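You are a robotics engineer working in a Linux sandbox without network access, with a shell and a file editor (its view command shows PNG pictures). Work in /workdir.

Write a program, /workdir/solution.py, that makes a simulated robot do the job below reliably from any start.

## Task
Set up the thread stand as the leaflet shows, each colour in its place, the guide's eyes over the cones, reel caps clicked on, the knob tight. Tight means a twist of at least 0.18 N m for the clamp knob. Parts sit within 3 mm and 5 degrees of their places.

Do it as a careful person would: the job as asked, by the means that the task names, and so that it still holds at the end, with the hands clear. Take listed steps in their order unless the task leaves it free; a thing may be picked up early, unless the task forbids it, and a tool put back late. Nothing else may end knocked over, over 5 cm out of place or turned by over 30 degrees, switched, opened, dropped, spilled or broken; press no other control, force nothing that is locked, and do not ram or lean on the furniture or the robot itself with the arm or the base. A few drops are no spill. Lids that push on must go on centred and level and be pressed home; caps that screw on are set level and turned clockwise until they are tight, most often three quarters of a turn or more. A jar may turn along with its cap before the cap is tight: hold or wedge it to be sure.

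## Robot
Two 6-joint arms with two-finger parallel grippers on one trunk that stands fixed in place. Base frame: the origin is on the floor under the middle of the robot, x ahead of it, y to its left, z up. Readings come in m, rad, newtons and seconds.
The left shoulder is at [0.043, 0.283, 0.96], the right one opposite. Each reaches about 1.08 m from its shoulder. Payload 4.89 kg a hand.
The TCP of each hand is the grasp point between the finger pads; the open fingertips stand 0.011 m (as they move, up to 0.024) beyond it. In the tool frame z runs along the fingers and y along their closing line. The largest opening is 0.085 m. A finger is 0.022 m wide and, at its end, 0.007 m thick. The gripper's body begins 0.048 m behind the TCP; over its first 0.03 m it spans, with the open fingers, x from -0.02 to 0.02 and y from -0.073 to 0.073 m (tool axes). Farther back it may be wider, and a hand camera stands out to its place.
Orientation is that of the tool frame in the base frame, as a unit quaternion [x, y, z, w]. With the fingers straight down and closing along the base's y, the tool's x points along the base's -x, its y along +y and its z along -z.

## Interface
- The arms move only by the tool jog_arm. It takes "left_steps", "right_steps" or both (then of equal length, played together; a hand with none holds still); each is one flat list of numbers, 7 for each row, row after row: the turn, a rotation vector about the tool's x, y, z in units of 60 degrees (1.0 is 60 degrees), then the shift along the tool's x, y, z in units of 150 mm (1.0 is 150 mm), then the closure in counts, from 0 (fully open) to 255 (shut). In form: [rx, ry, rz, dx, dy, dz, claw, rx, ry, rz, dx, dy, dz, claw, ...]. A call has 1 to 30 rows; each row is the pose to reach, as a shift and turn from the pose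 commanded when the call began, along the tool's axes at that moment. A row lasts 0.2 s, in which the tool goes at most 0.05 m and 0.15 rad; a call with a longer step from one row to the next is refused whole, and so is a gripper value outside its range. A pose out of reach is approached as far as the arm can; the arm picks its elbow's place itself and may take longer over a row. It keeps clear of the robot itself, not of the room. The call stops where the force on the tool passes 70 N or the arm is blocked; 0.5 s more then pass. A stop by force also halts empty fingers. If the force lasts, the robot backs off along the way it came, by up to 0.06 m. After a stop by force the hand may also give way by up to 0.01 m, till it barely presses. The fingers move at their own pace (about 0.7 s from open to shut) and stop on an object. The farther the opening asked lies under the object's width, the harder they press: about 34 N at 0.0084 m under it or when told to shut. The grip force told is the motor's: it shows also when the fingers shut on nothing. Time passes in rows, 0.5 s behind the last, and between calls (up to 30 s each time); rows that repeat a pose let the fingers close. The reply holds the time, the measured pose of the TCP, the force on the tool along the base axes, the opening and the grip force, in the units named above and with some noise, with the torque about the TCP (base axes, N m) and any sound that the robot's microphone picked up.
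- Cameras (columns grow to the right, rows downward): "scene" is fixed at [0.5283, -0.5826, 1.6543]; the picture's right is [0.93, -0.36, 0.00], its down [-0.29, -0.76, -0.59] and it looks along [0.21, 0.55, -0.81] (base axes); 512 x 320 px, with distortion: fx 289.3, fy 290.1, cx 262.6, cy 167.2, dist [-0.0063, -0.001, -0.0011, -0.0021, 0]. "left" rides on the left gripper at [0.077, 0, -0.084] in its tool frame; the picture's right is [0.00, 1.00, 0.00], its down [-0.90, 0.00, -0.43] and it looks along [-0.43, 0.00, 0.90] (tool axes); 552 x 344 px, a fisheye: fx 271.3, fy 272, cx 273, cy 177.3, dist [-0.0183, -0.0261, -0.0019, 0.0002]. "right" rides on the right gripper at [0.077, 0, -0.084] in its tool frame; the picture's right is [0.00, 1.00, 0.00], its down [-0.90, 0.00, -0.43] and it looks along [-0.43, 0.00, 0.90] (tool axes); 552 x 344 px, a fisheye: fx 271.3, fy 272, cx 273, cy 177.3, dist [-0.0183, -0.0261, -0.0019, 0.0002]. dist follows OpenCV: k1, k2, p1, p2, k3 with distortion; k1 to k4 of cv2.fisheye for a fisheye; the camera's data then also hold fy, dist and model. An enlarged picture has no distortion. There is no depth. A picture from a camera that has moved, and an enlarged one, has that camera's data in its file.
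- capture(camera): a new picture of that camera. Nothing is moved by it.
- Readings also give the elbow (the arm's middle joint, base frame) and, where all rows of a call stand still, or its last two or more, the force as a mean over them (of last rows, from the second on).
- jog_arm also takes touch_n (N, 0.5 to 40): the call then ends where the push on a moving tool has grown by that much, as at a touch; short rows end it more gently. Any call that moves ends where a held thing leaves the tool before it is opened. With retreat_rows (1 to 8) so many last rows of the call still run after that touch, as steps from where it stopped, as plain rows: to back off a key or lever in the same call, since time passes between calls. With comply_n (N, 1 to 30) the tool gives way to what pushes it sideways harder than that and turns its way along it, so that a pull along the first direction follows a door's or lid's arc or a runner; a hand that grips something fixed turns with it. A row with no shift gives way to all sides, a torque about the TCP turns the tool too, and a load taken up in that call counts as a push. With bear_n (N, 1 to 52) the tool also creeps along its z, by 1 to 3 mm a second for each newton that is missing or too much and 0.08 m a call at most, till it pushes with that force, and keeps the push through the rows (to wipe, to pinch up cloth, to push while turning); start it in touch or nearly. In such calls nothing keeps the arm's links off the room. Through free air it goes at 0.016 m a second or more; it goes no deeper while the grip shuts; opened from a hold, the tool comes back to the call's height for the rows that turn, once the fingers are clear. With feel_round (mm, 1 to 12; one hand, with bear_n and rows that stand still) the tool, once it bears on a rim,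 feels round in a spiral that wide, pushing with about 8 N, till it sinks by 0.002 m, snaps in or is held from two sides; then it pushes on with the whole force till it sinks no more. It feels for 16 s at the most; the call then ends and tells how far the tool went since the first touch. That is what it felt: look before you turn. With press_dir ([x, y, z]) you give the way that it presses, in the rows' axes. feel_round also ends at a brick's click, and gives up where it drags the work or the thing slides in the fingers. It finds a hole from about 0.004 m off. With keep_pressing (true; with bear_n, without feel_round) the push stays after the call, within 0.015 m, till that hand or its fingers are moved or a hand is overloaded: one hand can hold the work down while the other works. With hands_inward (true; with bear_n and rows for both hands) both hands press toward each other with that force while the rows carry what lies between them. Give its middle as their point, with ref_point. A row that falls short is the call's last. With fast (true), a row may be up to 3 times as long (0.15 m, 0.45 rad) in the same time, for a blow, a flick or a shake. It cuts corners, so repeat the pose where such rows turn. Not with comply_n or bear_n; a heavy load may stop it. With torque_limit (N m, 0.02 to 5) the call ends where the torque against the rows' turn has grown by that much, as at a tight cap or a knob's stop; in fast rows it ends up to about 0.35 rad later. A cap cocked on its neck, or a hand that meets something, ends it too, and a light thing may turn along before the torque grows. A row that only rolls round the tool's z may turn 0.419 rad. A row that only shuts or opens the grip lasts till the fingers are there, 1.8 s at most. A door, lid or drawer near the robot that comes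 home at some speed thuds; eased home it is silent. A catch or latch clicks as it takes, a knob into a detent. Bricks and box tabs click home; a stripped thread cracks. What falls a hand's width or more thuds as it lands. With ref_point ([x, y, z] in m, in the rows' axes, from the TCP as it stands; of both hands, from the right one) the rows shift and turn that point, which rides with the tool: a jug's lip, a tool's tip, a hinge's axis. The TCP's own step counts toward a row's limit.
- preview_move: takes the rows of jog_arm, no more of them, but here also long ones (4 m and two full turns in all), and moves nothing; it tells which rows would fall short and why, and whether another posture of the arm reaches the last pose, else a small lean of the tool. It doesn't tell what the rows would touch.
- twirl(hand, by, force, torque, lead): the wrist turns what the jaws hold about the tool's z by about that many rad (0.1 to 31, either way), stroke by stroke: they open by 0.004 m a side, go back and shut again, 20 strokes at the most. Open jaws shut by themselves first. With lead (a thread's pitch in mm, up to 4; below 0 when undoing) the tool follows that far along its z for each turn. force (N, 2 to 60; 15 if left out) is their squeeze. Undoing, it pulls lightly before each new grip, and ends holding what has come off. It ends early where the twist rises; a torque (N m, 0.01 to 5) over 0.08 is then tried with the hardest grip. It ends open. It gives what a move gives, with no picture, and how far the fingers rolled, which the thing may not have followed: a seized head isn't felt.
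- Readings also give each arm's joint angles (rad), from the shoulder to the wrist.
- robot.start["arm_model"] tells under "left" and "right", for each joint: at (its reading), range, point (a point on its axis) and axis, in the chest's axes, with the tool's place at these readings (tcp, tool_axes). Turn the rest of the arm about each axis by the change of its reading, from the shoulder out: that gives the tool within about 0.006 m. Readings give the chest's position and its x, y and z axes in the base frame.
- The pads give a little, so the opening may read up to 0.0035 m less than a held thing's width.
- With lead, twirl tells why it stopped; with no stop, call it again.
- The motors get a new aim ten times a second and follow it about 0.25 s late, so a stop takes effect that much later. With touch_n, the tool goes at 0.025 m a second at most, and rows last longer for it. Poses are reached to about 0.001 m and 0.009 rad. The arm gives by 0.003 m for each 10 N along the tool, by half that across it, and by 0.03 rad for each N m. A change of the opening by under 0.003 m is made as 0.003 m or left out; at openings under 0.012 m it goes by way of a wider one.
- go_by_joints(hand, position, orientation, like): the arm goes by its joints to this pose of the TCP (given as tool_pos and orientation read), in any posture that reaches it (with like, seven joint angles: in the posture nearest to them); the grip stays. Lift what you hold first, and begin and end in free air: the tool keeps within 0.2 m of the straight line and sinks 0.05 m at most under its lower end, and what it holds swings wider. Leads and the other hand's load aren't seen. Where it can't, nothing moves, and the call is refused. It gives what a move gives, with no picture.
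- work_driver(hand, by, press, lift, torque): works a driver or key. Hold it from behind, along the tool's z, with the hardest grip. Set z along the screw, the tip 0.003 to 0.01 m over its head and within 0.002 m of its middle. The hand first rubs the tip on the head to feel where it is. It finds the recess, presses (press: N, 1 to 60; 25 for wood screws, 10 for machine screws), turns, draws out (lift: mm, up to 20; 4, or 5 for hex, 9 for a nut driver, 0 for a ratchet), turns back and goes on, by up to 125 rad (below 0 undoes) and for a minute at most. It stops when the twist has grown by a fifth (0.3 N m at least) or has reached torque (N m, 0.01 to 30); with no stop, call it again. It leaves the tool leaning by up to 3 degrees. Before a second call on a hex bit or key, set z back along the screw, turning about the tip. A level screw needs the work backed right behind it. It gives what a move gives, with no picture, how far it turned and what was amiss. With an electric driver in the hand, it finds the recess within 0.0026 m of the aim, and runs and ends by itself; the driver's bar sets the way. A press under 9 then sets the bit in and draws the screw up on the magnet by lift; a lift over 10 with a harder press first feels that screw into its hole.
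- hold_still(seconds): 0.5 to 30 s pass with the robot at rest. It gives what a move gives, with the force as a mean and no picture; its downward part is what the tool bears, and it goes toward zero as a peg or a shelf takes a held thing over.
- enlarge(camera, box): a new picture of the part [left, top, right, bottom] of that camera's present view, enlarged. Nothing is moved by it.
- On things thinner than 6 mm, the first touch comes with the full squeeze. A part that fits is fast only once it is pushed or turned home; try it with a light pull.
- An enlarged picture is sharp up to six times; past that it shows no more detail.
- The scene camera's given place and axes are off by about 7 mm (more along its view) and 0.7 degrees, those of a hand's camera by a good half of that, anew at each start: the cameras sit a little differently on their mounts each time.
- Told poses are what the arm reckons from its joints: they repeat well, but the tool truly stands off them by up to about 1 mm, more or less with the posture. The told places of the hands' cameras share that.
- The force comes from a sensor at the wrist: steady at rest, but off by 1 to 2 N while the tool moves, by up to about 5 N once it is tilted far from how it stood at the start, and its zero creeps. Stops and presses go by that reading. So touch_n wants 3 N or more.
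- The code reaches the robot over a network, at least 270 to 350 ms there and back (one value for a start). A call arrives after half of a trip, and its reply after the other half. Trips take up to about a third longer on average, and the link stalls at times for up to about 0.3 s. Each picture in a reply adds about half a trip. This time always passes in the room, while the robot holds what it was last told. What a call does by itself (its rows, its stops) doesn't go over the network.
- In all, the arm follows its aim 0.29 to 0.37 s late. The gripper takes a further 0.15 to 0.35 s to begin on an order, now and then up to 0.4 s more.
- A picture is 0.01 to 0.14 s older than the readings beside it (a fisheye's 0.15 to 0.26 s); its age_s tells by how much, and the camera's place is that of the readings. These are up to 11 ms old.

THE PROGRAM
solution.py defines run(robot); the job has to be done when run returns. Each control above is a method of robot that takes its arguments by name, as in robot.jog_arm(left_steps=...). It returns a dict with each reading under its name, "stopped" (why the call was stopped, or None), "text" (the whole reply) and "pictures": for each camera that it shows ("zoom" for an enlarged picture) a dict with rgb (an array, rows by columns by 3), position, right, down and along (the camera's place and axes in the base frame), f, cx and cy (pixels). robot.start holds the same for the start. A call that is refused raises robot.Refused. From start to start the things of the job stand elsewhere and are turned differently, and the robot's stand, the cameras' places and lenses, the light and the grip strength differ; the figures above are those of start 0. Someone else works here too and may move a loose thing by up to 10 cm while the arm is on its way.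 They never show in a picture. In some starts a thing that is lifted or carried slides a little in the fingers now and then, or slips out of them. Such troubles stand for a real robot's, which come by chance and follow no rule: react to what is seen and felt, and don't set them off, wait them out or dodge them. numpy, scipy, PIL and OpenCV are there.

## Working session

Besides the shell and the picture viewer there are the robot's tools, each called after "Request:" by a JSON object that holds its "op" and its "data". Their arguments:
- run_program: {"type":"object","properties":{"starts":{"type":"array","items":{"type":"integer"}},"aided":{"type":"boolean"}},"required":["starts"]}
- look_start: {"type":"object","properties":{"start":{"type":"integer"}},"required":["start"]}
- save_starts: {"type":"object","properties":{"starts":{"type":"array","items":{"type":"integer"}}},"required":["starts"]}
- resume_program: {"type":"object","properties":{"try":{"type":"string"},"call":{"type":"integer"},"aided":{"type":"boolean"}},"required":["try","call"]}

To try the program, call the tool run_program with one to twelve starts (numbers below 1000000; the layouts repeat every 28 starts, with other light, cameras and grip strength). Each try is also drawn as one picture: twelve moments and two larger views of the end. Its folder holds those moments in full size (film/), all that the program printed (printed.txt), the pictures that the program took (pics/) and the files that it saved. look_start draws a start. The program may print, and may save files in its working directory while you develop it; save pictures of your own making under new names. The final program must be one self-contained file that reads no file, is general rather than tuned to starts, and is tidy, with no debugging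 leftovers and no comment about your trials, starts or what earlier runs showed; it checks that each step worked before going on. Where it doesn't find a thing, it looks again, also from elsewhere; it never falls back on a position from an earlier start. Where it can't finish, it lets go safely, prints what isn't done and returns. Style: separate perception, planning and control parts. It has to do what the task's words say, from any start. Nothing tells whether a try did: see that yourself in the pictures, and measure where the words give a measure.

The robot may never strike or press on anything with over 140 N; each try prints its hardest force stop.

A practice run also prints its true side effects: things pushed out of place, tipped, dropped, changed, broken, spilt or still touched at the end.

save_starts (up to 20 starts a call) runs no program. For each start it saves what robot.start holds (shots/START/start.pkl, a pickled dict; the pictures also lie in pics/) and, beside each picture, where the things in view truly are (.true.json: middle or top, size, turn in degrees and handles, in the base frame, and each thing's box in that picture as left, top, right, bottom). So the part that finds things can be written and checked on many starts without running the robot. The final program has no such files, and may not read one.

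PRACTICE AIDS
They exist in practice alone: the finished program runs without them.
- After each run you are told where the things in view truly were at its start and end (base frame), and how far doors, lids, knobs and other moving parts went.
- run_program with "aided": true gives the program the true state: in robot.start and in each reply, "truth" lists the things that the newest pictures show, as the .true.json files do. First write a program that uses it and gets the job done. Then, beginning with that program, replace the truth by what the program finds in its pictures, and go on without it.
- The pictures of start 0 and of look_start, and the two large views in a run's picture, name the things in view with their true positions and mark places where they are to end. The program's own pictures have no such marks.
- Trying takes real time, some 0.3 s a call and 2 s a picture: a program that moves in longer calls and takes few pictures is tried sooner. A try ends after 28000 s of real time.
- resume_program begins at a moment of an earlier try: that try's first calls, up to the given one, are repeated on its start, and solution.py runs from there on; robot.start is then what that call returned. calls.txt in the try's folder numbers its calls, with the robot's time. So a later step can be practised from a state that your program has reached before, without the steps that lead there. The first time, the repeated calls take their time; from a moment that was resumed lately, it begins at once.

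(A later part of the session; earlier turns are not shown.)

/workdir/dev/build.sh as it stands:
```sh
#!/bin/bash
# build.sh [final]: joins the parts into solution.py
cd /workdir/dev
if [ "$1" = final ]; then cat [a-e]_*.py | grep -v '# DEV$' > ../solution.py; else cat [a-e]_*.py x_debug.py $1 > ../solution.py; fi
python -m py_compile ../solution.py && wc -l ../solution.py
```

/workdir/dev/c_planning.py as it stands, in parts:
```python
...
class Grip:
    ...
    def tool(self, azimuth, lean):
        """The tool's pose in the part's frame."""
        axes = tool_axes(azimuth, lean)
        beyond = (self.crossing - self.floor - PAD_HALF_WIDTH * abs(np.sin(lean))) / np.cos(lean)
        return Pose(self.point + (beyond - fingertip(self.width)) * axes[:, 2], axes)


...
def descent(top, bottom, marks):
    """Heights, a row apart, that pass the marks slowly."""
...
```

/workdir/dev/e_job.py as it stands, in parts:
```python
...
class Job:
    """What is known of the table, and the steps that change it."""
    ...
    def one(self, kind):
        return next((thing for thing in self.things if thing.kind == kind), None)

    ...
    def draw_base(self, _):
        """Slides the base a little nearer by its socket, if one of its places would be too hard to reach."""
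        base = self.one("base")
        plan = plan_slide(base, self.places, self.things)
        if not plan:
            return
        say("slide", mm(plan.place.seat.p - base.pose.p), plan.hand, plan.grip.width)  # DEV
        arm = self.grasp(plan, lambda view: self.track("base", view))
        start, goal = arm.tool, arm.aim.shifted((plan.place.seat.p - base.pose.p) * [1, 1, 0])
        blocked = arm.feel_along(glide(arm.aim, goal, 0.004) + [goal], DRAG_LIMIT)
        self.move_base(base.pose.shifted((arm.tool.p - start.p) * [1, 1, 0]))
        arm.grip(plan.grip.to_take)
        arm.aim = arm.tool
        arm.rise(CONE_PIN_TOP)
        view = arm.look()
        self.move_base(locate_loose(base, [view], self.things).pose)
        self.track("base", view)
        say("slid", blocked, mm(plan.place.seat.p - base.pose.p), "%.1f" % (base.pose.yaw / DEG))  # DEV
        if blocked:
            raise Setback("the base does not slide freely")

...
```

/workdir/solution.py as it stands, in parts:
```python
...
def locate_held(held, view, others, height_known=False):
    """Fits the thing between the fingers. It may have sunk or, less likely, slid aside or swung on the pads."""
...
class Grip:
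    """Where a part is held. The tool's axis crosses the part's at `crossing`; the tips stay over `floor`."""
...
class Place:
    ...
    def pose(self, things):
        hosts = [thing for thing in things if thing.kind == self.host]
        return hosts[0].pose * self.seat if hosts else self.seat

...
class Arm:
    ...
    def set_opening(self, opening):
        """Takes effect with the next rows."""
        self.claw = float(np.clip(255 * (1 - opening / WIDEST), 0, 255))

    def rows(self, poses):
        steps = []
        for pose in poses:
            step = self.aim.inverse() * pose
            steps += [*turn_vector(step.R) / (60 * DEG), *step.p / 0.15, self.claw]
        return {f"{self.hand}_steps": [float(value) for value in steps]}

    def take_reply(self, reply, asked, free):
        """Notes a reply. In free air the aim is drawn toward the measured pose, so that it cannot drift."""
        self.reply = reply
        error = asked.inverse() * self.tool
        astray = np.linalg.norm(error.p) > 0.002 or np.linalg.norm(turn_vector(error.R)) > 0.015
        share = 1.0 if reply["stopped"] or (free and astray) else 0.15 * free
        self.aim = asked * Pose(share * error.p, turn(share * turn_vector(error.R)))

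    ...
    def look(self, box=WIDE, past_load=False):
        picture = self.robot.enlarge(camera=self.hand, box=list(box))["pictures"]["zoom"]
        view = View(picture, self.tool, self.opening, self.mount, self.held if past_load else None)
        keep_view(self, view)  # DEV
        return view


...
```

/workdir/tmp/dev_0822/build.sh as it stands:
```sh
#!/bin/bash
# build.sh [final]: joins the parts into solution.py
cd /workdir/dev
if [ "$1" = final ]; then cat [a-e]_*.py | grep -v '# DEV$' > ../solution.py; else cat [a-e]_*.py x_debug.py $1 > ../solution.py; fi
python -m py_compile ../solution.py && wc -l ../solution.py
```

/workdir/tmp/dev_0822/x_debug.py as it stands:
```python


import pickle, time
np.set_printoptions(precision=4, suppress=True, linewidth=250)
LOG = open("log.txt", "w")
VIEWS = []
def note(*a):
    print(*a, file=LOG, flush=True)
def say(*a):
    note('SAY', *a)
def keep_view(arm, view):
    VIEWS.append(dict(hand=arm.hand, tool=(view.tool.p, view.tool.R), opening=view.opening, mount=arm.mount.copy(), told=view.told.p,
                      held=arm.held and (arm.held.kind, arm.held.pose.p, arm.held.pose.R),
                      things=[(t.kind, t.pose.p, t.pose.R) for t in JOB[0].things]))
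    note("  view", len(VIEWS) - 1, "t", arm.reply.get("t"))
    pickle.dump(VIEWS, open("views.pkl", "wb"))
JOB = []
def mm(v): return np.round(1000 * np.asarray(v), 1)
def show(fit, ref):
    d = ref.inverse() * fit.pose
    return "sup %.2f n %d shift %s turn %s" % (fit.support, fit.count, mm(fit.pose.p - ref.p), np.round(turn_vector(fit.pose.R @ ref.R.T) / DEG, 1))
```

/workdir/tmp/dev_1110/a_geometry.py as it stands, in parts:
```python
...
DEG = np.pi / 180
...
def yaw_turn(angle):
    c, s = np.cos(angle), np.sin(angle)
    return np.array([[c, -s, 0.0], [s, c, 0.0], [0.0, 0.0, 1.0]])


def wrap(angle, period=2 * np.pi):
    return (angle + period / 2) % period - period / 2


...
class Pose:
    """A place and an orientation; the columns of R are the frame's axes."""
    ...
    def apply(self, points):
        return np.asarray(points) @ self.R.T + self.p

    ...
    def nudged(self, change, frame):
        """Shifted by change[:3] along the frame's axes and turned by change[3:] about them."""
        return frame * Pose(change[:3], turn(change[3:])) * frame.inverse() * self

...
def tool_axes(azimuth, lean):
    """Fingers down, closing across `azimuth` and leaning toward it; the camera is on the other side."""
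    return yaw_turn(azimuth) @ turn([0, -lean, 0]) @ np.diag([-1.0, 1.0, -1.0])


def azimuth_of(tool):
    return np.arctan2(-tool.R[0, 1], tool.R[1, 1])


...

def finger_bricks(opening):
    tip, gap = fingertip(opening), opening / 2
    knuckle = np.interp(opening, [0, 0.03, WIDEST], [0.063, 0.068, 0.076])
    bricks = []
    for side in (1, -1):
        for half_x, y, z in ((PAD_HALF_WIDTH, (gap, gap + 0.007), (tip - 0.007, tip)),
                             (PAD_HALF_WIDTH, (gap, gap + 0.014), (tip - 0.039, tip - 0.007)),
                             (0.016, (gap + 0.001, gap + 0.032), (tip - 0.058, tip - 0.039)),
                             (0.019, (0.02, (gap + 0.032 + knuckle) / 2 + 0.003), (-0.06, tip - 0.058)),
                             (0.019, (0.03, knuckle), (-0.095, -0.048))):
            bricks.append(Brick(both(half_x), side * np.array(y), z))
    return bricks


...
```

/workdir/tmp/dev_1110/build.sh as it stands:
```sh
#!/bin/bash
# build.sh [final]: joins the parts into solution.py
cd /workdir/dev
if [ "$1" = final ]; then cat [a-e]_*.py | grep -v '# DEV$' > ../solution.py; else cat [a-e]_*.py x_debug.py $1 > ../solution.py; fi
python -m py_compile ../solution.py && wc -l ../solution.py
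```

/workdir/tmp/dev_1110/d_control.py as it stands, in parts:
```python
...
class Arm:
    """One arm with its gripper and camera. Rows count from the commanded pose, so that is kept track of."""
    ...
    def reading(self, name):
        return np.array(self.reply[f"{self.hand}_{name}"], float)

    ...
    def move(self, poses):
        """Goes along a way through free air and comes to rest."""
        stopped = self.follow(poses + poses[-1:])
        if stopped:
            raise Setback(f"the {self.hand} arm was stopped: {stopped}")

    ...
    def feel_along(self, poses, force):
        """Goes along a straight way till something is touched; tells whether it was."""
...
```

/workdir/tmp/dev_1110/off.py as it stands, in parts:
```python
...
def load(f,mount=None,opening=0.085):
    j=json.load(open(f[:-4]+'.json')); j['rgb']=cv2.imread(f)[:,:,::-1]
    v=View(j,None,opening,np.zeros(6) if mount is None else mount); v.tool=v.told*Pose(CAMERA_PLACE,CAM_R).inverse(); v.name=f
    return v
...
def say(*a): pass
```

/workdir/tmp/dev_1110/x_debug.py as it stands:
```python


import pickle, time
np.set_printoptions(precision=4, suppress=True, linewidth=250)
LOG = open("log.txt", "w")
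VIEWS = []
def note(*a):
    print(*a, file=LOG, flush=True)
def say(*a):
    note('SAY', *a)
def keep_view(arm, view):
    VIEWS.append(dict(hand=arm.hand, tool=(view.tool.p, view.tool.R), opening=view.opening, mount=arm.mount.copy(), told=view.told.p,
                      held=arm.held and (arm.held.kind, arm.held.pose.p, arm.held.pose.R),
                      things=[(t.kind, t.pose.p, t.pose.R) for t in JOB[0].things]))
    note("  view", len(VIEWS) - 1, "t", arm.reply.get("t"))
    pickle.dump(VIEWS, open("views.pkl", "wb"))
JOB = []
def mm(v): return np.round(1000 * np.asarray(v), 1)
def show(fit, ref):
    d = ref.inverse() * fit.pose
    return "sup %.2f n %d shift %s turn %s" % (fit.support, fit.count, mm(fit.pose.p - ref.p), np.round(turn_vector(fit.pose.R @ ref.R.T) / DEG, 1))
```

Request:
{"op": "run_program", "data": {"starts": [19,22,11]}}

```text
start 19: the program ran to its end; ended at 2319 s after 965 calls; force stops 0; side effects: none; picture: runs/034_start19/film.png
truly, at the start (base frame, m): thread stand base middle [0.878, 0.049, 0.782], turned 84.0 degrees; cone holder middle [0.716, 0.487, 0.765], turned 127.0 degrees; cone holder middle [0.977, 0.369, 0.765], turned 155.0 degrees; cone holder middle [0.909, 0.525, 0.765], turned 121.0 degrees; red overlock cone middle [0.883, 0.373, 0.796], turned -15.0 degrees; yellow overlock cone middle [1.066, 0.467, 0.796], turned 92.0 degrees; blue overlock cone middle [0.714, 0.34, 0.796], turned 135.0 degrees; green cotton reel middle [1.014, -0.151, 0.767], turned -24.0 degrees; purple cotton reel middle [0.896, -0.327, 0.767], turned -126.0 degrees; pin cushion middle [0.728, -0.285, 0.758], turned 32.0 degrees; guide mast middle [0.919, -0.216, 0.849], turned -98.0 degrees;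 thread guide middle [0.726, 0.128, 0.747], turned -90.0 degrees; reel cap middle [0.674, -0.108, 0.748], turned 143.0 degrees; reel cap middle [0.813, -0.214, 0.748], turned 144.0 degrees; clamp knob middle [0.751, -0.203, 0.752], turned -121.0 degrees
truly, at the end (base frame, m): thread stand base middle [0.851, 0.074, 0.782], turned 83.0 degrees; cone holder middle [0.833, -0.014, 0.779], turned 90.0 degrees; cone holder middle [0.853, 0.165, 0.779], turned 169.0 degrees; cone holder middle [0.843, 0.075, 0.779], turned 135.0 degrees; red overlock cone middle [0.833, -0.014, 0.814], turned -36.0 degrees; yellow overlock cone middle [0.843, 0.076, 0.814], turned 67.0 degrees; blue overlock cone middle [0.853, 0.165, 0.814], turned 129.0 degrees; green cotton reel middle [0.892, -0.031, 0.781], turned -51.0 degrees; purple cotton reel middle [0.898, 0.024, 0.781], turned 85.0 degrees; pin cushion middle [0.91, 0.152, 0.772], turned 104.0 degrees; guide mast middle [0.793, 0.081, 0.857], turned -94.0 degrees; thread guide middle [0.816, 0.077, 0.941], turned 82.0 degrees; reel cap middle [0.891, -0.031, 0.817], turned 142.0 degrees; reel cap middle [0.897, 0.023, 0.817], turned 127.0 degrees; clamp knob middle [0.793, 0.081, 0.96], turned -141.0 degrees
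mast: the right arm was stopped: stopped in row 15 (right hand): the held thing left the tool; the commanded pose is now the measured one
mast: made to balk
mast: the mast does not go on
mast: the mast does not go on
mast: the mast does not go on
red cone: the red cone is not where it was
yellow cone: made to balk
yellow cone: the left arm was stopped: stopped in row 23 (left hand): the held thing left the tool; the commanded pose is now the measured one
purple reel: made to balk
purple reel: the left arm was stopped: stopped in row 7 (left hand): the held thing left the tool; the commanded pose is now the measured one
cap: made to balk
cushion: made to balk
guide: made to balk
knob: made to balk
The thread stand is set up.

start 22: the program ran to its end; ended at 1425 s after 573 calls; force stops 0; side effects: none; picture: runs/034_start22/film.png
truly, at the start (base frame, m): thread stand base middle [0.868, -0.061, 0.782], turned -79.0 degrees; cone holder middle [0.748, 0.215, 0.765], turned -17.0 degrees; cone holder middle [0.653, 0.164, 0.765], turned -71.0 degrees; cone holder middle [0.745, 0.328, 0.765], turned -8.0 degrees; red overlock cone middle [0.898, 0.487, 0.796], turned -80.0 degrees; yellow overlock cone middle [0.858, 0.17, 0.796], turned 13.0 degrees; blue overlock cone middle [0.928, 0.274, 0.796], turned -96.0 degrees; green cotton reel middle [0.807, -0.381, 0.767], turned -7.0 degrees; purple cotton reel middle [0.724, -0.285, 0.767], turned -70.0 degrees; pin cushion middle [0.873, -0.424, 0.758], turned 131.0 degrees; guide mast middle [0.911, -0.33, 0.849], turned -98.0 degrees; thread guide middle [0.706, -0.014, 0.747], turned -86.0 degrees; reel cap middle [0.917, -0.245, 0.748], turned 100.0 degrees; reel cap middle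 [0.797, -0.511, 0.748], turned 101.0 degrees; clamp knob middle [0.836, -0.292, 0.752], turned -166.0 degrees; mast block middle [0.911, -0.33, 0.756], turned -98.0 degrees
truly, at the end (base frame, m): thread stand base middle [0.841, -0.036, 0.782], turned -78.0 degrees; cone holder middle [0.868, -0.123, 0.779], turned -45.0 degrees; cone holder middle [0.831, 0.053, 0.779], turned -69.0 degrees; cone holder middle [0.85, -0.035, 0.779], turned -19.0 degrees; red overlock cone middle [0.831, 0.052, 0.814], turned -108.0 degrees; yellow overlock cone middle [0.85, -0.035, 0.814], turned -5.0 degrees; blue overlock cone middle [0.868, -0.123, 0.814], turned -134.0 degrees; green cotton reel middle [0.77, 0.051, 0.781], turned -15.0 degrees; purple cotton reel middle [0.782, -0.003, 0.781], turned -60.0 degrees; pin cushion middle [0.81, -0.13, 0.772], turned 112.0 degrees; guide mast middle [0.898, -0.024, 0.857], turned -78.0 degrees; thread guide middle [0.875, -0.028, 0.941], turned -79.0 degrees; reel cap middle [0.781, -0.003, 0.817], turned 32.0 degrees; reel cap middle [0.77, 0.051, 0.817], turned 162.0 degrees; clamp knob middle [0.898, -0.024, 0.96], turned 173.0 degrees
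mast: made to balk
yellow cone: made to balk
purple reel: made to balk
cap: made to balk
cushion: made to balk
guide: made to balk
knob: made to balk
The thread stand is set up.

start 11: the program ran to its end; ended at 1643 s after 661 calls; force stops 0; side effects: none; picture: runs/034_start11/film.png
truly, at the start (base frame, m): thread stand base middle [0.853, 0.013, 0.782], turned 79.0 degrees; cone holder middle [0.684, 0.156, 0.765], turned 89.0 degrees; cone holder middle [0.63, 0.254, 0.765], turned 30.0 degrees; cone holder middle [0.865, 0.368, 0.765], turned -20.0 degrees; red overlock cone middle [0.973, 0.359, 0.796], turned -49.0 degrees; yellow overlock cone middle [0.935, 0.243, 0.796], turned -135.0 degrees; blue overlock cone middle [0.724, 0.313, 0.796], turned -84.0 degrees; green cotton reel middle [0.706, -0.444, 0.767], turned -100.0 degrees; purple cotton reel middle [0.874, -0.237, 0.767], turned -18.0 degrees; pin cushion middle [0.824, -0.387, 0.758], turned -94.0 degrees; guide mast middle [0.981, -0.222, 0.849], turned -112.0 degrees; thread guide middle [0.662, -0.025, 0.747], turned 81.0 degrees; reel cap middle [0.736, -0.234, 0.748], turned -138.0 degrees; reel cap middle [0.794, -0.236, 0.748], turned 15.0 degrees; clamp knob middle [0.598, -0.207, 0.752], turned -116.0 degrees
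truly, at the end (base frame, m): thread stand base middle [0.82, 0.027, 0.782], turned 78.0 degrees; cone holder middle [0.794, -0.059, 0.779], turned 87.0 degrees; cone holder middle [0.812, 0.029, 0.779], turned 47.0 degrees; cone holder middle [0.83, 0.117, 0.779], turned -52.0 degrees; red overlock cone middle [0.795, -0.06, 0.814], turned -74.0 degrees; yellow overlock cone middle [0.812, 0.029, 0.814], turned -136.0 degrees; blue overlock cone middle [0.83, 0.117, 0.814], turned -95.0 degrees; green cotton reel middle [0.851, -0.081, 0.781], turned -131.0 degrees; purple cotton reel middle [0.862, -0.027, 0.781], turned 179.0 degrees; pin cushion middle [0.886, 0.1, 0.772], turned -10.0 degrees; guide mast middle [0.763, 0.039, 0.857], turned -99.0 degrees; thread guide middle [0.786, 0.034, 0.941], turned 78.0 degrees; reel cap middle [0.862, -0.027, 0.817], turned -149.0 degrees; reel cap middle [0.85, -0.081, 0.817], turned 32.0 degrees; clamp knob middle [0.763, 0.039, 0.96], turned 163.0 degrees
mast: made to balk
holder: the holder is not where it was
yellow cone: made to balk
purple reel: made to balk
purple reel: the right arm was stopped: stopped in row 5 (right hand): the held thing left the tool; the commanded pose is now the measured one
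cap: the right arm was stopped: stopped in row 7 (right hand): the held thing left the tool; the commanded pose is now the measured one
cap: made to balk
cushion: made to balk
guide: made to balk
knob: made to balk
The thread stand is set up.
```

```bash
cd /workdir; awk '/^== holder/{exit} /^==|SAY|SETBACK|^held|^track|^enter|^press|^refit/{print substr($0,1,200)}' runs/034_start19/log.txt
```

```text
SAY calibrated 0.93 [0.8773 0.0491 0.7396] 84.5 [-5.2 -2.5 -4.8  7.7 -1.8 -1.6] [ 3.5  3.4  5.1  3.3 -1.7 -7.2]
SAY slide [-28.3  28.3   0. ] left 0.028
track base sup 1.00 n 126 shift [-0.4 -0.3  0.5] turn [ 0.   0.  -0.1]
track base sup 1.00 n 70 shift [ 0.3 -0.1 -0.2] turn [0. 0. 0.]
track base sup 0.97 n 108 shift [-0. -0.  0.] turn [0. 0. 0.]
SAY slid False [-1.3  3.1 -0.3] 83.6
== mast right cost 0.5 Grip(width=0.01, floor=0.148, crossing=0.168, azimuths=(0, 3.141592653589793), offset=0.0, cost=0.0, spare=0.016) 0 base
refit mast sup 0.92 n 130 shift [ 0.7  0.4 -0. ] turn [0.1 0.  0.3]
SETBACK the right arm was stopped: stopped in row 15 (right hand): the held thing left the tool; the commanded pose is now the measured one
track base sup 0.94 n 200 shift [ 0.1  0.6 -0.4] turn [0. 0. 0.]
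track base sup 0.98 n 209 shift [ 0.6 -0.  -0. ] turn [0.  0.  0.1]
SAY  | sup 0.23 249 [0.9 0.4 8. ] tilt 1.4 yaw -1.2
SAY    examined mast sup 0.83 356 [0.7794 0.0385 0.7651] tilt 96
SAY    looked round: base 0.88 missing []
== mast right cost 5.6 Grip(width=0.016, floor=0, crossing=0.125, azimuths=None, offset=0.0, cost=0.0, spare=0.016) 0.0 base
refit mast sup 1.00 n 80 shift [-3.6  2.7 -0.2] turn [ 0.  -0.  -0.1]
refit mast sup 0.82 n 166 shift [ 5.9 -3.4 -2.1] turn [0.  0.  0.1]
held mast sup 0.87 n 95 shift [0.5 0.2 0.4] turn [-0.2  0.1  0.2] in tool [ 0.6 -0.3  0.1]
track base sup 0.97 n 163 shift [ 1.8 -0.1  1.1] turn [0.  0.  0.1]
SETBACK made to balk
SAY    looked round: base 0.89 missing []
held mast sup 0.82 n 91 shift [ 5.2 -0.6 -0.4] turn [ 0.  -2.1  0.2] in tool [3.3 0.4 4. ]
track base sup 0.99 n 165 shift [ 2.  -0.4  1.1] turn [0.  0.  0.1]
enter 0 [0. 0. 0.] height 24.3
held mast sup 0.87 n 85 shift [ 0.7  0.5 -0.8] turn [ 0.1 -0.4  0.2] in tool [-0.1 -0.5  1.1]
track base sup 0.98 n 163 shift [-0.2 -0.1  0. ] turn [0. 0. 0.]
enter 1 [0. 0. 0.] height 25.7
enter 2 [ 1.2 -0.   0. ] height 25.6
enter 3 [-1.2  0.   0. ] height 28.1
enter 4 [0.6 1.  0. ] height 25.7
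enter 5 [-0.6  1.1  0. ] height 25.3
enter 6 [-0.6 -1.   0. ] height 25.5
enter 7 [ 0.6 -1.1  0. ] height 25.7
enter 8 [ 2.3 -0.1  0. ] height 25.7
enter 9 [-2.3  0.1  0. ] height 28.2
enter 10 [2.  1.1 0. ] height 27.9
enter 11 [-2.   1.2  0. ] height 28.4
enter 12 [-2.  -1.1  0. ] height 28.0
enter 13 [ 2.  -1.2  0. ] height 25.6
enter 14 [1.2 2.  0. ] height 25.5
enter 15 [-1.1  2.   0. ] height 28.2
enter 16 [-1.2 -2.   0. ] height 28.2
enter 17 [ 1.1 -2.   0. ] height 28.2
enter 18 [0.1 2.3 0. ] height 28.0
enter 19 [-0.1 -2.3  0. ] height 28.3
SETBACK the mast does not go on
SAY    looked round: base 0.90 missing []
held mast sup 0.88 n 92 shift [ 2.8  0.2 -0.7] turn [ 0.  -1.   0.2] in tool [ 1.5 -0.3  2.4]
track base sup 0.99 n 165 shift [ 1.9 -0.3  0.9] turn [0.  0.  0.1]
enter 0 [0. 0. 0.] height 26.8
held mast sup 0.89 n 84 shift [ 0.1  0.  -0.7] turn [ 0.1 -0.   0.2] in tool [-0.4 -0.   0.6]
track base sup 1.00 n 166 shift [-0.4 -0.1  0.2] turn [0. 0. 0.]
enter 1 [0. 0. 0.] height 25.8
enter 2 [ 1.2 -0.   0. ] height 25.7
enter 3 [-1.2  0.   0. ] height 28.4
enter 4 [0.6 1.  0. ] height 25.9
enter 5 [-0.6  1.1  0. ] height 28.2
enter 6 [-0.6 -1.   0. ] height 28.5
enter 7 [ 0.6 -1.1  0. ] height 28.4
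enter 8 [ 2.3 -0.1  0. ] height 25.8
enter 9 [-2.3  0.1  0. ] height 28.3
enter 10 [2.  1.1 0. ] height 25.6
enter 11 [-2.   1.2  0. ] height 28.5
enter 12 [-2.  -1.1  0. ] height 28.4
enter 13 [ 2.  -1.2  0. ] height 28.2
enter 14 [1.2 2.  0. ] height 28.5
enter 15 [-1.1  2.   0. ] height 28.5
enter 16 [-1.2 -2.   0. ] height 28.5
enter 17 [ 1.1 -2.   0. ] height 28.5
enter 18 [0.1 2.3 0. ] height 28.4
enter 19 [-0.1 -2.3  0. ] height 28.6
SETBACK the mast does not go on
SAY    looked round: base 0.90 missing []
held mast sup 0.96 n 83 shift [-1.2  0.1 -0.5] turn [0.1 0.7 0.2] in tool [-1.2 -0.  -0.5]
track base sup 0.98 n 153 shift [ 2.  -0.3  0.8] turn [0.  0.  0.1]
enter 0 [0. 0. 0.] height 25.5
held mast sup 0.95 n 90 shift [-0.4  0.1 -0.8] turn [-0.1  0.   0.3] in tool [-0.9 -0.1  0.3]
track base sup 1.00 n 167 shift [-0.3  0.2  0.1] turn [0. 0. 0.]
enter 1 [0. 0. 0.] height 25.4
enter 2 [ 1.2 -0.   0. ] height 25.4
enter 3 [-1.2  0.   0. ] height 28.1
enter 4 [0.6 1.  0. ] height 25.4
enter 5 [-0.6  1.1  0. ] height 28.1
enter 6 [-0.6 -1.   0. ] height 25.3
enter 7 [ 0.6 -1.1  0. ] height 25.6
enter 8 [ 2.3 -0.1  0. ] height 25.6
enter 9 [-2.3  0.1  0. ] height 28.1
enter 10 [2.  1.1 0. ] height 25.5
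enter 11 [-1.9  1.2  0. ] height 28.2
enter 12 [-2.  -1.1  0. ] height 28.2
enter 13 [ 1.9 -1.2  0. ] height 28.3
enter 14 [1.2 1.9 0. ] height 28.2
enter 15 [-1.1  2.   0. ] height 28.2
enter 16 [-1.2 -1.9  0. ] height 28.3
enter 17 [ 1.1 -2.   0. ] height 28.1
enter 18 [0.1 2.3 0. ] height 27.9
enter 19 [-0.1 -2.3  0. ] height 28.2
SETBACK the mast does not go on
SAY    looked round: base 0.90 missing []
held mast sup 0.92 n 89 shift [-0.7 -0.3 -0.4] turn [0.1 0.4 0.2] in tool [-0.7  0.3 -0.2]
track base sup 0.97 n 163 shift [ 1.9 -0.7  0.8] turn [0.  0.  0.1]
enter 0 [0. 0. 0.] height 25.0
held mast sup 0.91 n 88 shift [-0.   0.5 -1. ] turn [-0.  -0.1  0.3] in tool [-0.7 -0.5  0.7]
track base sup 0.99 n 167 shift [-0.1  0.1 -0.1] turn [0. 0. 0.]
enter 1 [0. 0. 0.] height 25.9
enter 2 [ 1.2 -0.1  0. ] height 26.1
enter 3 [-1.2  0.1  0. ] height 25.8
enter 4 [0.6 1.  0. ] height 26.1
enter 5 [-0.6  1.1  0. ] height 28.9
enter 6 [-0.6 -1.   0. ] height 25.9
enter 7 [ 0.6 -1.1  0. ] height 24.5
enter 8 [ 2.3 -0.1  0. ] height 26.2
enter 9 [-2.3  0.1  0. ] height 28.8
enter 10 [2.  1.1 0. ] height 4.2
press 0.7
track base sup 1.00 n 175 shift [-0.2  0.   0.2] turn [0.  0.  0.1]
SAY mast r-46 tries 10 h 4.2>0.7 | sup 0.91 115 [-0.3 -0.  -0.1] tilt 0.1 yaw 0.8
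```

```bash
cd /workdir && grep -n -B3 -A3 "^enter 2 " runs/034_start19/log.txt | head -9 | cut -c1-330; head -3 runs/034_start19/calls.txt | cut -c1-200; grep -n "^enter 1 " runs/034_start19/log.txt | head -3; ls runs/032*; python - <<'EOF'
import re
L=open('/workdir/runs/034_start19/log.txt').read().splitlines()
for i,l in enumerate(L[:420]):
    if l.startswith('enter 2 ') or l.startswith('enter 1 '): print(l, re.search(r' t ([\d.]+)',L[i-1]).group(1))
EOF
sed -n 85,110p runs/034_start19/calls.txt | cut -c1-120
```

```text
186-  jog right 2 {}  t 283.3 p [0.7752 0.0815 0.9267] off [ 0.2396  0.1155 -0.5001] F [ 0.2  0.8 -2.5] M [-0.11 -0.15 -0.11] open 0.0161 []
187-  jog right 2 {}  t 284.7 p [0.7762 0.081  0.9287] off [ 0.0219 -0.3754 -0.3884] F [ 0.3  0.9 -2.3] M [-0.12 -0.12 -0.11] open 0.0161 []
188-  jog right 18 {'touch_n': 5.0} stopped in row 8 (right hand): the force on the tool changed by as much as was asked; the commanded pose now l t 287.2 p [0.7756 0.0812 0.9231] off [-0.5781 -0.1754 32.6116] F [ 0.5  1.  -1. ] M [-0.12 -0.2  -0.15] open 0.0161 []
189:enter 2 [ 1.2 -0.   0. ] height 25.6
190-  jog right 2 {}  t 288.7 p [0.7757 0.0811 0.927 ] off [-0.4808 -0.2278 -0.1001] F [ 0.2  0.7 -2.4] M [-0.1  -0.15 -0.1 ] open 0.0161 []
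191-  jog right 2 {}  t 290.2 p [0.7736 0.0819 0.9286] off [-0.1788  0.465  -0.4884] F [ 0.5  0.7 -2.2] M [-0.08 -0.1  -0.1 ] open 0.0161 []
192-  jog right 18 {'touch_n': 5.0} stopped in row 6 (right hand): the force on the tool changed by as much as was asked; the commanded pose now l t 292.2 p [0.7739 0.0819 0.9256] off [ 0.1212  0.465  35.1116] F [ 0.3  1.  -0.3] M [-0.13 -0.21 -0.12] open 0.0161 []
--
305-  jog right 2 {}  t 432.2 p [0.7748 0.0818 0.9287] off [ 0.2367  0.1839 -0.2999] F [ 0.4  0.6 -2.3] M [-0.09 -0.11 -0.09] open 0.0161 []
1 2.9 s jog_arm
2 3.2 s enlarge
3 6.9 s jog_arm
185:enter 1 [0. 0. 0.] height 25.7
304:enter 1 [0. 0. 0.] height 25.8
423:enter 1 [0. 0. 0.] height 25.4
calls.txt
film
film.png
pics
printed.txt
solution.py
enter 1 [0. 0. 0.] height 25.7 281.9
enter 2 [ 1.2 -0.   0. ] height 25.6 287.2
enter 1 [0. 0. 0.] height 25.8 430.8
enter 2 [ 1.2 -0.   0. ] height 25.7 436.1
85 276.7 s jog_arm
86 277.1 s enlarge
87 279.2 s jog_arm
88 281.9 s jog_arm
89 283.3 s jog_arm
90 284.7 s jog_arm
91 287.2 s jog_arm
92 288.7 s jog_arm
93 290.2 s jog_arm
94 292.2 s jog_arm
95 293.6 s jog_arm
96 295.1 s jog_arm
97 297.6 s jog_arm
98 299.1 s jog_arm
99 300.6 s jog_arm
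100 303.0 s jog_arm
101 304.4 s jog_arm
102 305.9 s jog_arm
103 308.1 s jog_arm
104 309.6 s jog_arm
105 311.0 s jog_arm
106 313.3 s jog_arm
107 314.7 s jog_arm
108 316.2 s jog_arm
109 318.6 s jog_arm
110 320.1 s jog_arm
```

```bash
cd /workdir && cat > dev/x_exp15.py <<'EOF'


def run(robot):
    arm = Arm(robot, "right"); arm.claw = 255
    z0 = arm.tool.p[2] - 0.0257
    axis = arm.tool.apply([0, 0, 0.012])
    def tell(what): print(what, "h %.1f" % (1000 * (arm.tool.p[2] - z0)), "az %.1f" % (azimuth_of(arm.tool) / DEG), arm.reading("contact_force"), arm.reading("moment"), arm.reply.get("t"), (arm.reply.get("stopped") or "")[:60])
    tell("start")
    start = arm.tool
    def again():
        arm.aim = arm.tool
        arm.move([Pose([*start.p[:2], z0 + 0.032], start.R)])
    for force in (5, 8, 12):
        again()
        arm.feel_along([Pose([*start.p[:2], z0 + h], start.R) for h in descent(0.032, 0.012, (0.028,))], force)
        tell("push %d" % force)
    for yaw in (-1.5, 1.5, -3, 3):
        again()
        turned = start.nudged([0, 0, 0, 0, 0, yaw * DEG], Pose(axis))
        arm.move([Pose([*turned.p[:2], z0 + 0.032], turned.R)])
        arm.feel_along([Pose([*turned.p[:2], z0 + h], turned.R) for h in descent(0.032, 0.012, (0.028,))], 5)
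        tell("yaw %.1f" % yaw)
EOF
dev/build.sh x_exp15.py
```

```text
2463 ../solution.py
```

Request:
{"op": "resume_program", "data": {"try": "034_start19", "call": 88}}

```text
start 19: the program ran to its end; ended at 316 s after 18 calls; force stops 0; side effects: stand mast is still touched; picture: runs/035_start19/film.png
truly, at the start (base frame, m): thread stand base middle [0.878, 0.049, 0.782], turned 84.0 degrees; cone holder middle [0.716, 0.487, 0.765], turned 127.0 degrees; cone holder middle [0.977, 0.369, 0.765], turned 155.0 degrees; cone holder middle [0.909, 0.525, 0.765], turned 121.0 degrees; red overlock cone middle [0.883, 0.373, 0.796], turned -15.0 degrees; yellow overlock cone middle [1.066, 0.467, 0.796], turned 92.0 degrees; blue overlock cone middle [0.714, 0.34, 0.796], turned 135.0 degrees; green cotton reel middle [1.014, -0.151, 0.767], turned -24.0 degrees; purple cotton reel middle [0.896, -0.327, 0.767], turned -126.0 degrees; pin cushion middle [0.728, -0.285, 0.758], turned 32.0 degrees; guide mast middle [0.919, -0.216, 0.849], turned -98.0 degrees; thread guide middle [0.726, 0.128, 0.747], turned -90.0 degrees; reel cap middle [0.674, -0.108, 0.748], turned 143.0 degrees; reel cap middle [0.813, -0.214, 0.748], turned 144.0 degrees; clamp knob middle [0.751, -0.203, 0.752], turned -121.0 degrees
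truly, at the end (base frame, m): thread stand base middle [0.851, 0.074, 0.782], turned 84.0 degrees; cone holder middle [0.716, 0.487, 0.765], turned 127.0 degrees; cone holder middle [0.977, 0.369, 0.765], turned 155.0 degrees; cone holder middle [0.909, 0.525, 0.765], turned 121.0 degrees; red overlock cone middle [0.883, 0.373, 0.796], turned -15.0 degrees; yellow overlock cone middle [1.066, 0.467, 0.796], turned 92.0 degrees; blue overlock cone middle [0.714, 0.34, 0.796], turned 135.0 degrees; green cotton reel middle [1.014, -0.151, 0.767], turned -24.0 degrees; purple cotton reel middle [0.896, -0.327, 0.767], turned -126.0 degrees; pin cushion middle [0.728, -0.285, 0.758], turned 32.0 degrees; guide mast middle [0.794, 0.081, 0.883], turned -89.0 degrees; thread guide middle [0.727, 0.128, 0.747], turned -90.0 degrees; reel cap middle [0.674, -0.108, 0.748], turned 143.0 degrees; reel cap middle [0.813, -0.214, 0.748], turned 144.0 degrees; clamp knob middle [0.751, -0.203, 0.752], turned -121.0 degrees; mast block middle [0.919, -0.216, 0.756], turned -98.0 degrees
start h 25.7 az 178.5 [ 0.8  1.1 -0.4] [-0.04 -0.13 -0.11] 281.9 stopped in row 9 (right hand): the force on the tool changed
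push 5 h 25.6 az 178.5 [ 0.5  1.3 -0.8] [-0.13 -0.18 -0.16] 285.7 stopped in row 7 (right hand): the force on the tool changed
push 8 h 25.5 az 178.4 [ 0.7  1.  -0.6] [-0.13 -0.1  -0.17] 289.8 stopped in row 9 (right hand): the force on the tool changed
push 12 h 25.5 az 178.1 [1.7 0.6 0.2] [-0.1  -0.29 -0.18] 294.1 stopped in row 10 (right hand): the force on the tool change
yaw -1.5 h 28.3 az 177.3 [ 0.7  0.8 -0.5] [-0.12 -0.12 -0.1 ] 299.2 stopped in row 6 (right hand): the force on the tool changed
yaw 1.5 h 25.8 az 179.9 [ 0.4  0.9 -0.8] [-0.08 -0.17 -0.13] 304.4 stopped in row 7 (right hand): the force on the tool changed
yaw -3.0 h 12.0 az 175.6 [ 0.9  1.7 -1.7] [ 0.04 -0.03 -0.08] 310.4 
yaw 3.0 h 26.2 az -178.5 [ 0.3  1.2 -0.5] [-0.1  -0.13 -0.15] 315.5 stopped in row 7 (right hand): the force on the tool changed
```

```bash
cd /workdir && sed -n 561,596p dev/b_perception.py; cat dev/x_exp4.py
```

```text
def locate_held(held, view, others, height_known=False):
    """Fits the thing between the fingers. It may have sunk or, less likely, slid aside or swung on the pads."""
    pads = Pose(view.tool.apply([0, 0, 0.015]), yaw_turn(azimuth_of(view.tool)) @ turn([np.pi / 2, 0, 0]))
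    expected, squash = view.tool * held.pose, 0.03 * (held.kind not in PERIODS)

    def fitted(sink, swing, spread, reach=0.0, yaws=(0.0,)):
        thing = Thing(held.kind, expected.nudged([0, -sink, 0, 0, 0, swing], pads))
        spread = [*spread[:2], 0.0005, 0.006, 0.006, spread[2]]
        return fit_pose(thing, [view], others, spread, reach, yaws, pads, squash)

    def merit(fit):
        slide = pads.inverse() * fit.pose * expected.inverse() * pads
        aside, upward, _ = slide.p
        return (fit.support - abs(aside) / 0.05 - abs(slide.yaw) / (140 * DEG)
                - (abs(upward) / 0.03 if height_known or upward > 0 else min(-upward / 0.15, 0.07)))

    firm = fitted(0.0, 0.0, (0.0007, 0.0005, 0.008))
    if merit(firm) > 0.9:
        return firm
    in_the_fingers = Thing(held.kind, expected).skin()[:, 2].max() - pads.p[2] + 0.011
    fits = [fitted(sink, 0.0, (0.0004, 0.0015, 0.004))
            for sink in np.arange(0.0025, np.clip(in_the_fingers, 0.011, 0.034), 0.0025)]
    fits += [fitted(0.0, swing * DEG, (0.0015, 0.003, 0.03), 0.009, np.array([-2, 0, 2]) * DEG)
             for swing in (-12, -6, 0, 6, 12) if firm.count >= 28]
    moved = max(fits, key=merit)
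    return moved if merit(moved) > merit(firm) + 0.04 else firm


def slide_along_sight(pose, tool, height):
    """A pose moved along the camera's line of sight, where a picture tells least, till it is that much higher."""
    sight = pose.p - tool.apply(CAMERA_PLACE)
    return pose.shifted(sight * np.sign(height) * max(abs(height) - 0.001, 0) / sight[2])


def locate_seated(thing, rise, views, others):
    """Fits a part that should be on its seat, but may be stuck up to `rise` over it."""


_follow, _take, _survey = Arm.follow, Job.take, Job.survey
DROP = {"kinds": None, "rows": None, "rng": None}
TRUTHS = []
def survey(self):
    places = _survey(self)
    seed = int(1e4 * abs(self.one("base").pose.p[0])) + SEED
    rng = DROP["rng"] = np.random.default_rng(seed)
    DROP["kinds"] = list(rng.choice(KINDS, COUNT, replace=False))
    say("will drop", [str(k) for k in DROP["kinds"]])
    return places
def take(self, plan):
    _take(self, plan)
    if plan.part.kind in DROP["kinds"] and not plan.part.toppled:
        DROP["kinds"].remove(plan.part.kind)
        DROP["rows"] = DROP["rng"].uniform(0.05, 0.8)
def follow(self, poses, free=True, **options):
    if self.held and DROP["rows"] is not None and len(poses) > 5:
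        share, DROP["rows"] = DROP["rows"], None
        _follow(self, poses[:max(1, int(share * len(poses)))], free)
        say("DROP", self.held.kind, "share %.2f" % share, self.load.pose.p)
        self.set_opening(self.opening + 0.012); _follow(self, [self.aim] * 3, False)
        self.set_opening(0); _follow(self, [self.aim], False)
        r = self.robot.capture(camera="scene"); T = r.get("truth") or []
        if isinstance(T, dict): T = T.get("things", T)
        TRUTHS.append((self.held.kind, len(VIEWS), T)); pickle.dump(TRUTHS, open("truths.pkl", "wb"))
        for t in T:
            if t.get("tilt", 0) > 8: say("   lies:", t["name"], t["centre"], t["tilt"])
        return "the held thing left the tool"
    return _follow(self, poses, free, **options)
Arm.follow, Job.take, Job.survey = follow, take, survey
KINDS = ["mast", "holder", "red cone", "blue cone", "green reel", "cap", "cushion", "guide", "knob"]
COUNT, SEED = 4, 0
```

```bash
cd /workdir && python - <<'EOF'
p='dev/a_geometry.py'; s=open(p).read()
s=s.replace('''def finger_bricks(opening):''','''def squared(held):
    """The pose, in the tool frame, of a bar that the pads have turned about its axis till they lie flat on it."""
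    x, y, _ = held.R[1]
    return held * Pose(R=yaw_turn(wrap(np.arctan2(y, x), np.pi / 2)))


def finger_bricks(opening):''')
open(p,'w').write(s)
p='dev/e_job.py'; s=open(p).read()
s=s.replace('''        view = arm.look()
        fit = locate_held(''','''        if place.kind == "mast":
            arm.held.pose = squared(arm.held.pose)
        view = arm.look()
        fit = locate_held(''')
open(p,'w').write(s)
EOF
cat > dev/x_exp16.py <<'EOF'


_follow, _take, _survey = Arm.follow, Job.take, Job.survey
DROP = {"left": 1, "share": None, "rng": None}
def survey(self):
    _survey(self)
    DROP["rng"] = np.random.default_rng(int(1e6 * abs(self.one("base").pose.p[0])))
    self.places = self.places[:1]
def take(self, plan):
    _take(self, plan)
    if DROP["left"]:
        DROP["left"] -= 1
        DROP["share"] = DROP["rng"].uniform(0.05, 0.85)
def follow(self, poses, free=True, **options):
    if self.held and DROP["share"] is not None and len(poses) > 5:
        share, DROP["share"] = DROP["share"], None
        cut = max(1, int(share * len(poses)))
        steps = self.rows(poses[:cut])[f"{self.hand}_steps"]
        self.set_opening(self.opening + 0.012)
        rest = poses[cut:cut + 4]
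        steps += self.rows(rest)[f"{self.hand}_steps"]
        self.take_reply(self.robot.jog_arm(**{f"{self.hand}_steps": steps}), rest[-1], True)
        say("DROP", self.held.kind, "share %.2f" % share, self.load.pose.p)
        _follow(self, [self.aim] * 3, False)
        self.set_opening(0); _follow(self, [self.aim], False)
        return "dropped on purpose"
    return _follow(self, poses, free, **options)
Arm.follow, Job.take, Job.survey = follow, take, survey
Job.tighten = Job.straighten = Job.draw_base = lambda self, place: None
EOF
dev/build.sh x_exp16.py; python - <<'EOF'
exec(open('/workdir/dev/off.py').read())
g=Grip(.016,0,.125)
for a in (0,4,-6,88,95,183):
    h=Pose([0,.01,.02],tool_axes(0,.7).T@yaw_turn(a*DEG)); print(a, squared(h).R[1])
EOF
```

```text
2478 ../solution.py
0 [0. 1. 0.]
4 [-0.  1.  0.]
-6 [0. 1. 0.]
88 [ 1. -0.  0.]
95 [1. 0. 0.]
183 [ 0. -1.  0.]
```

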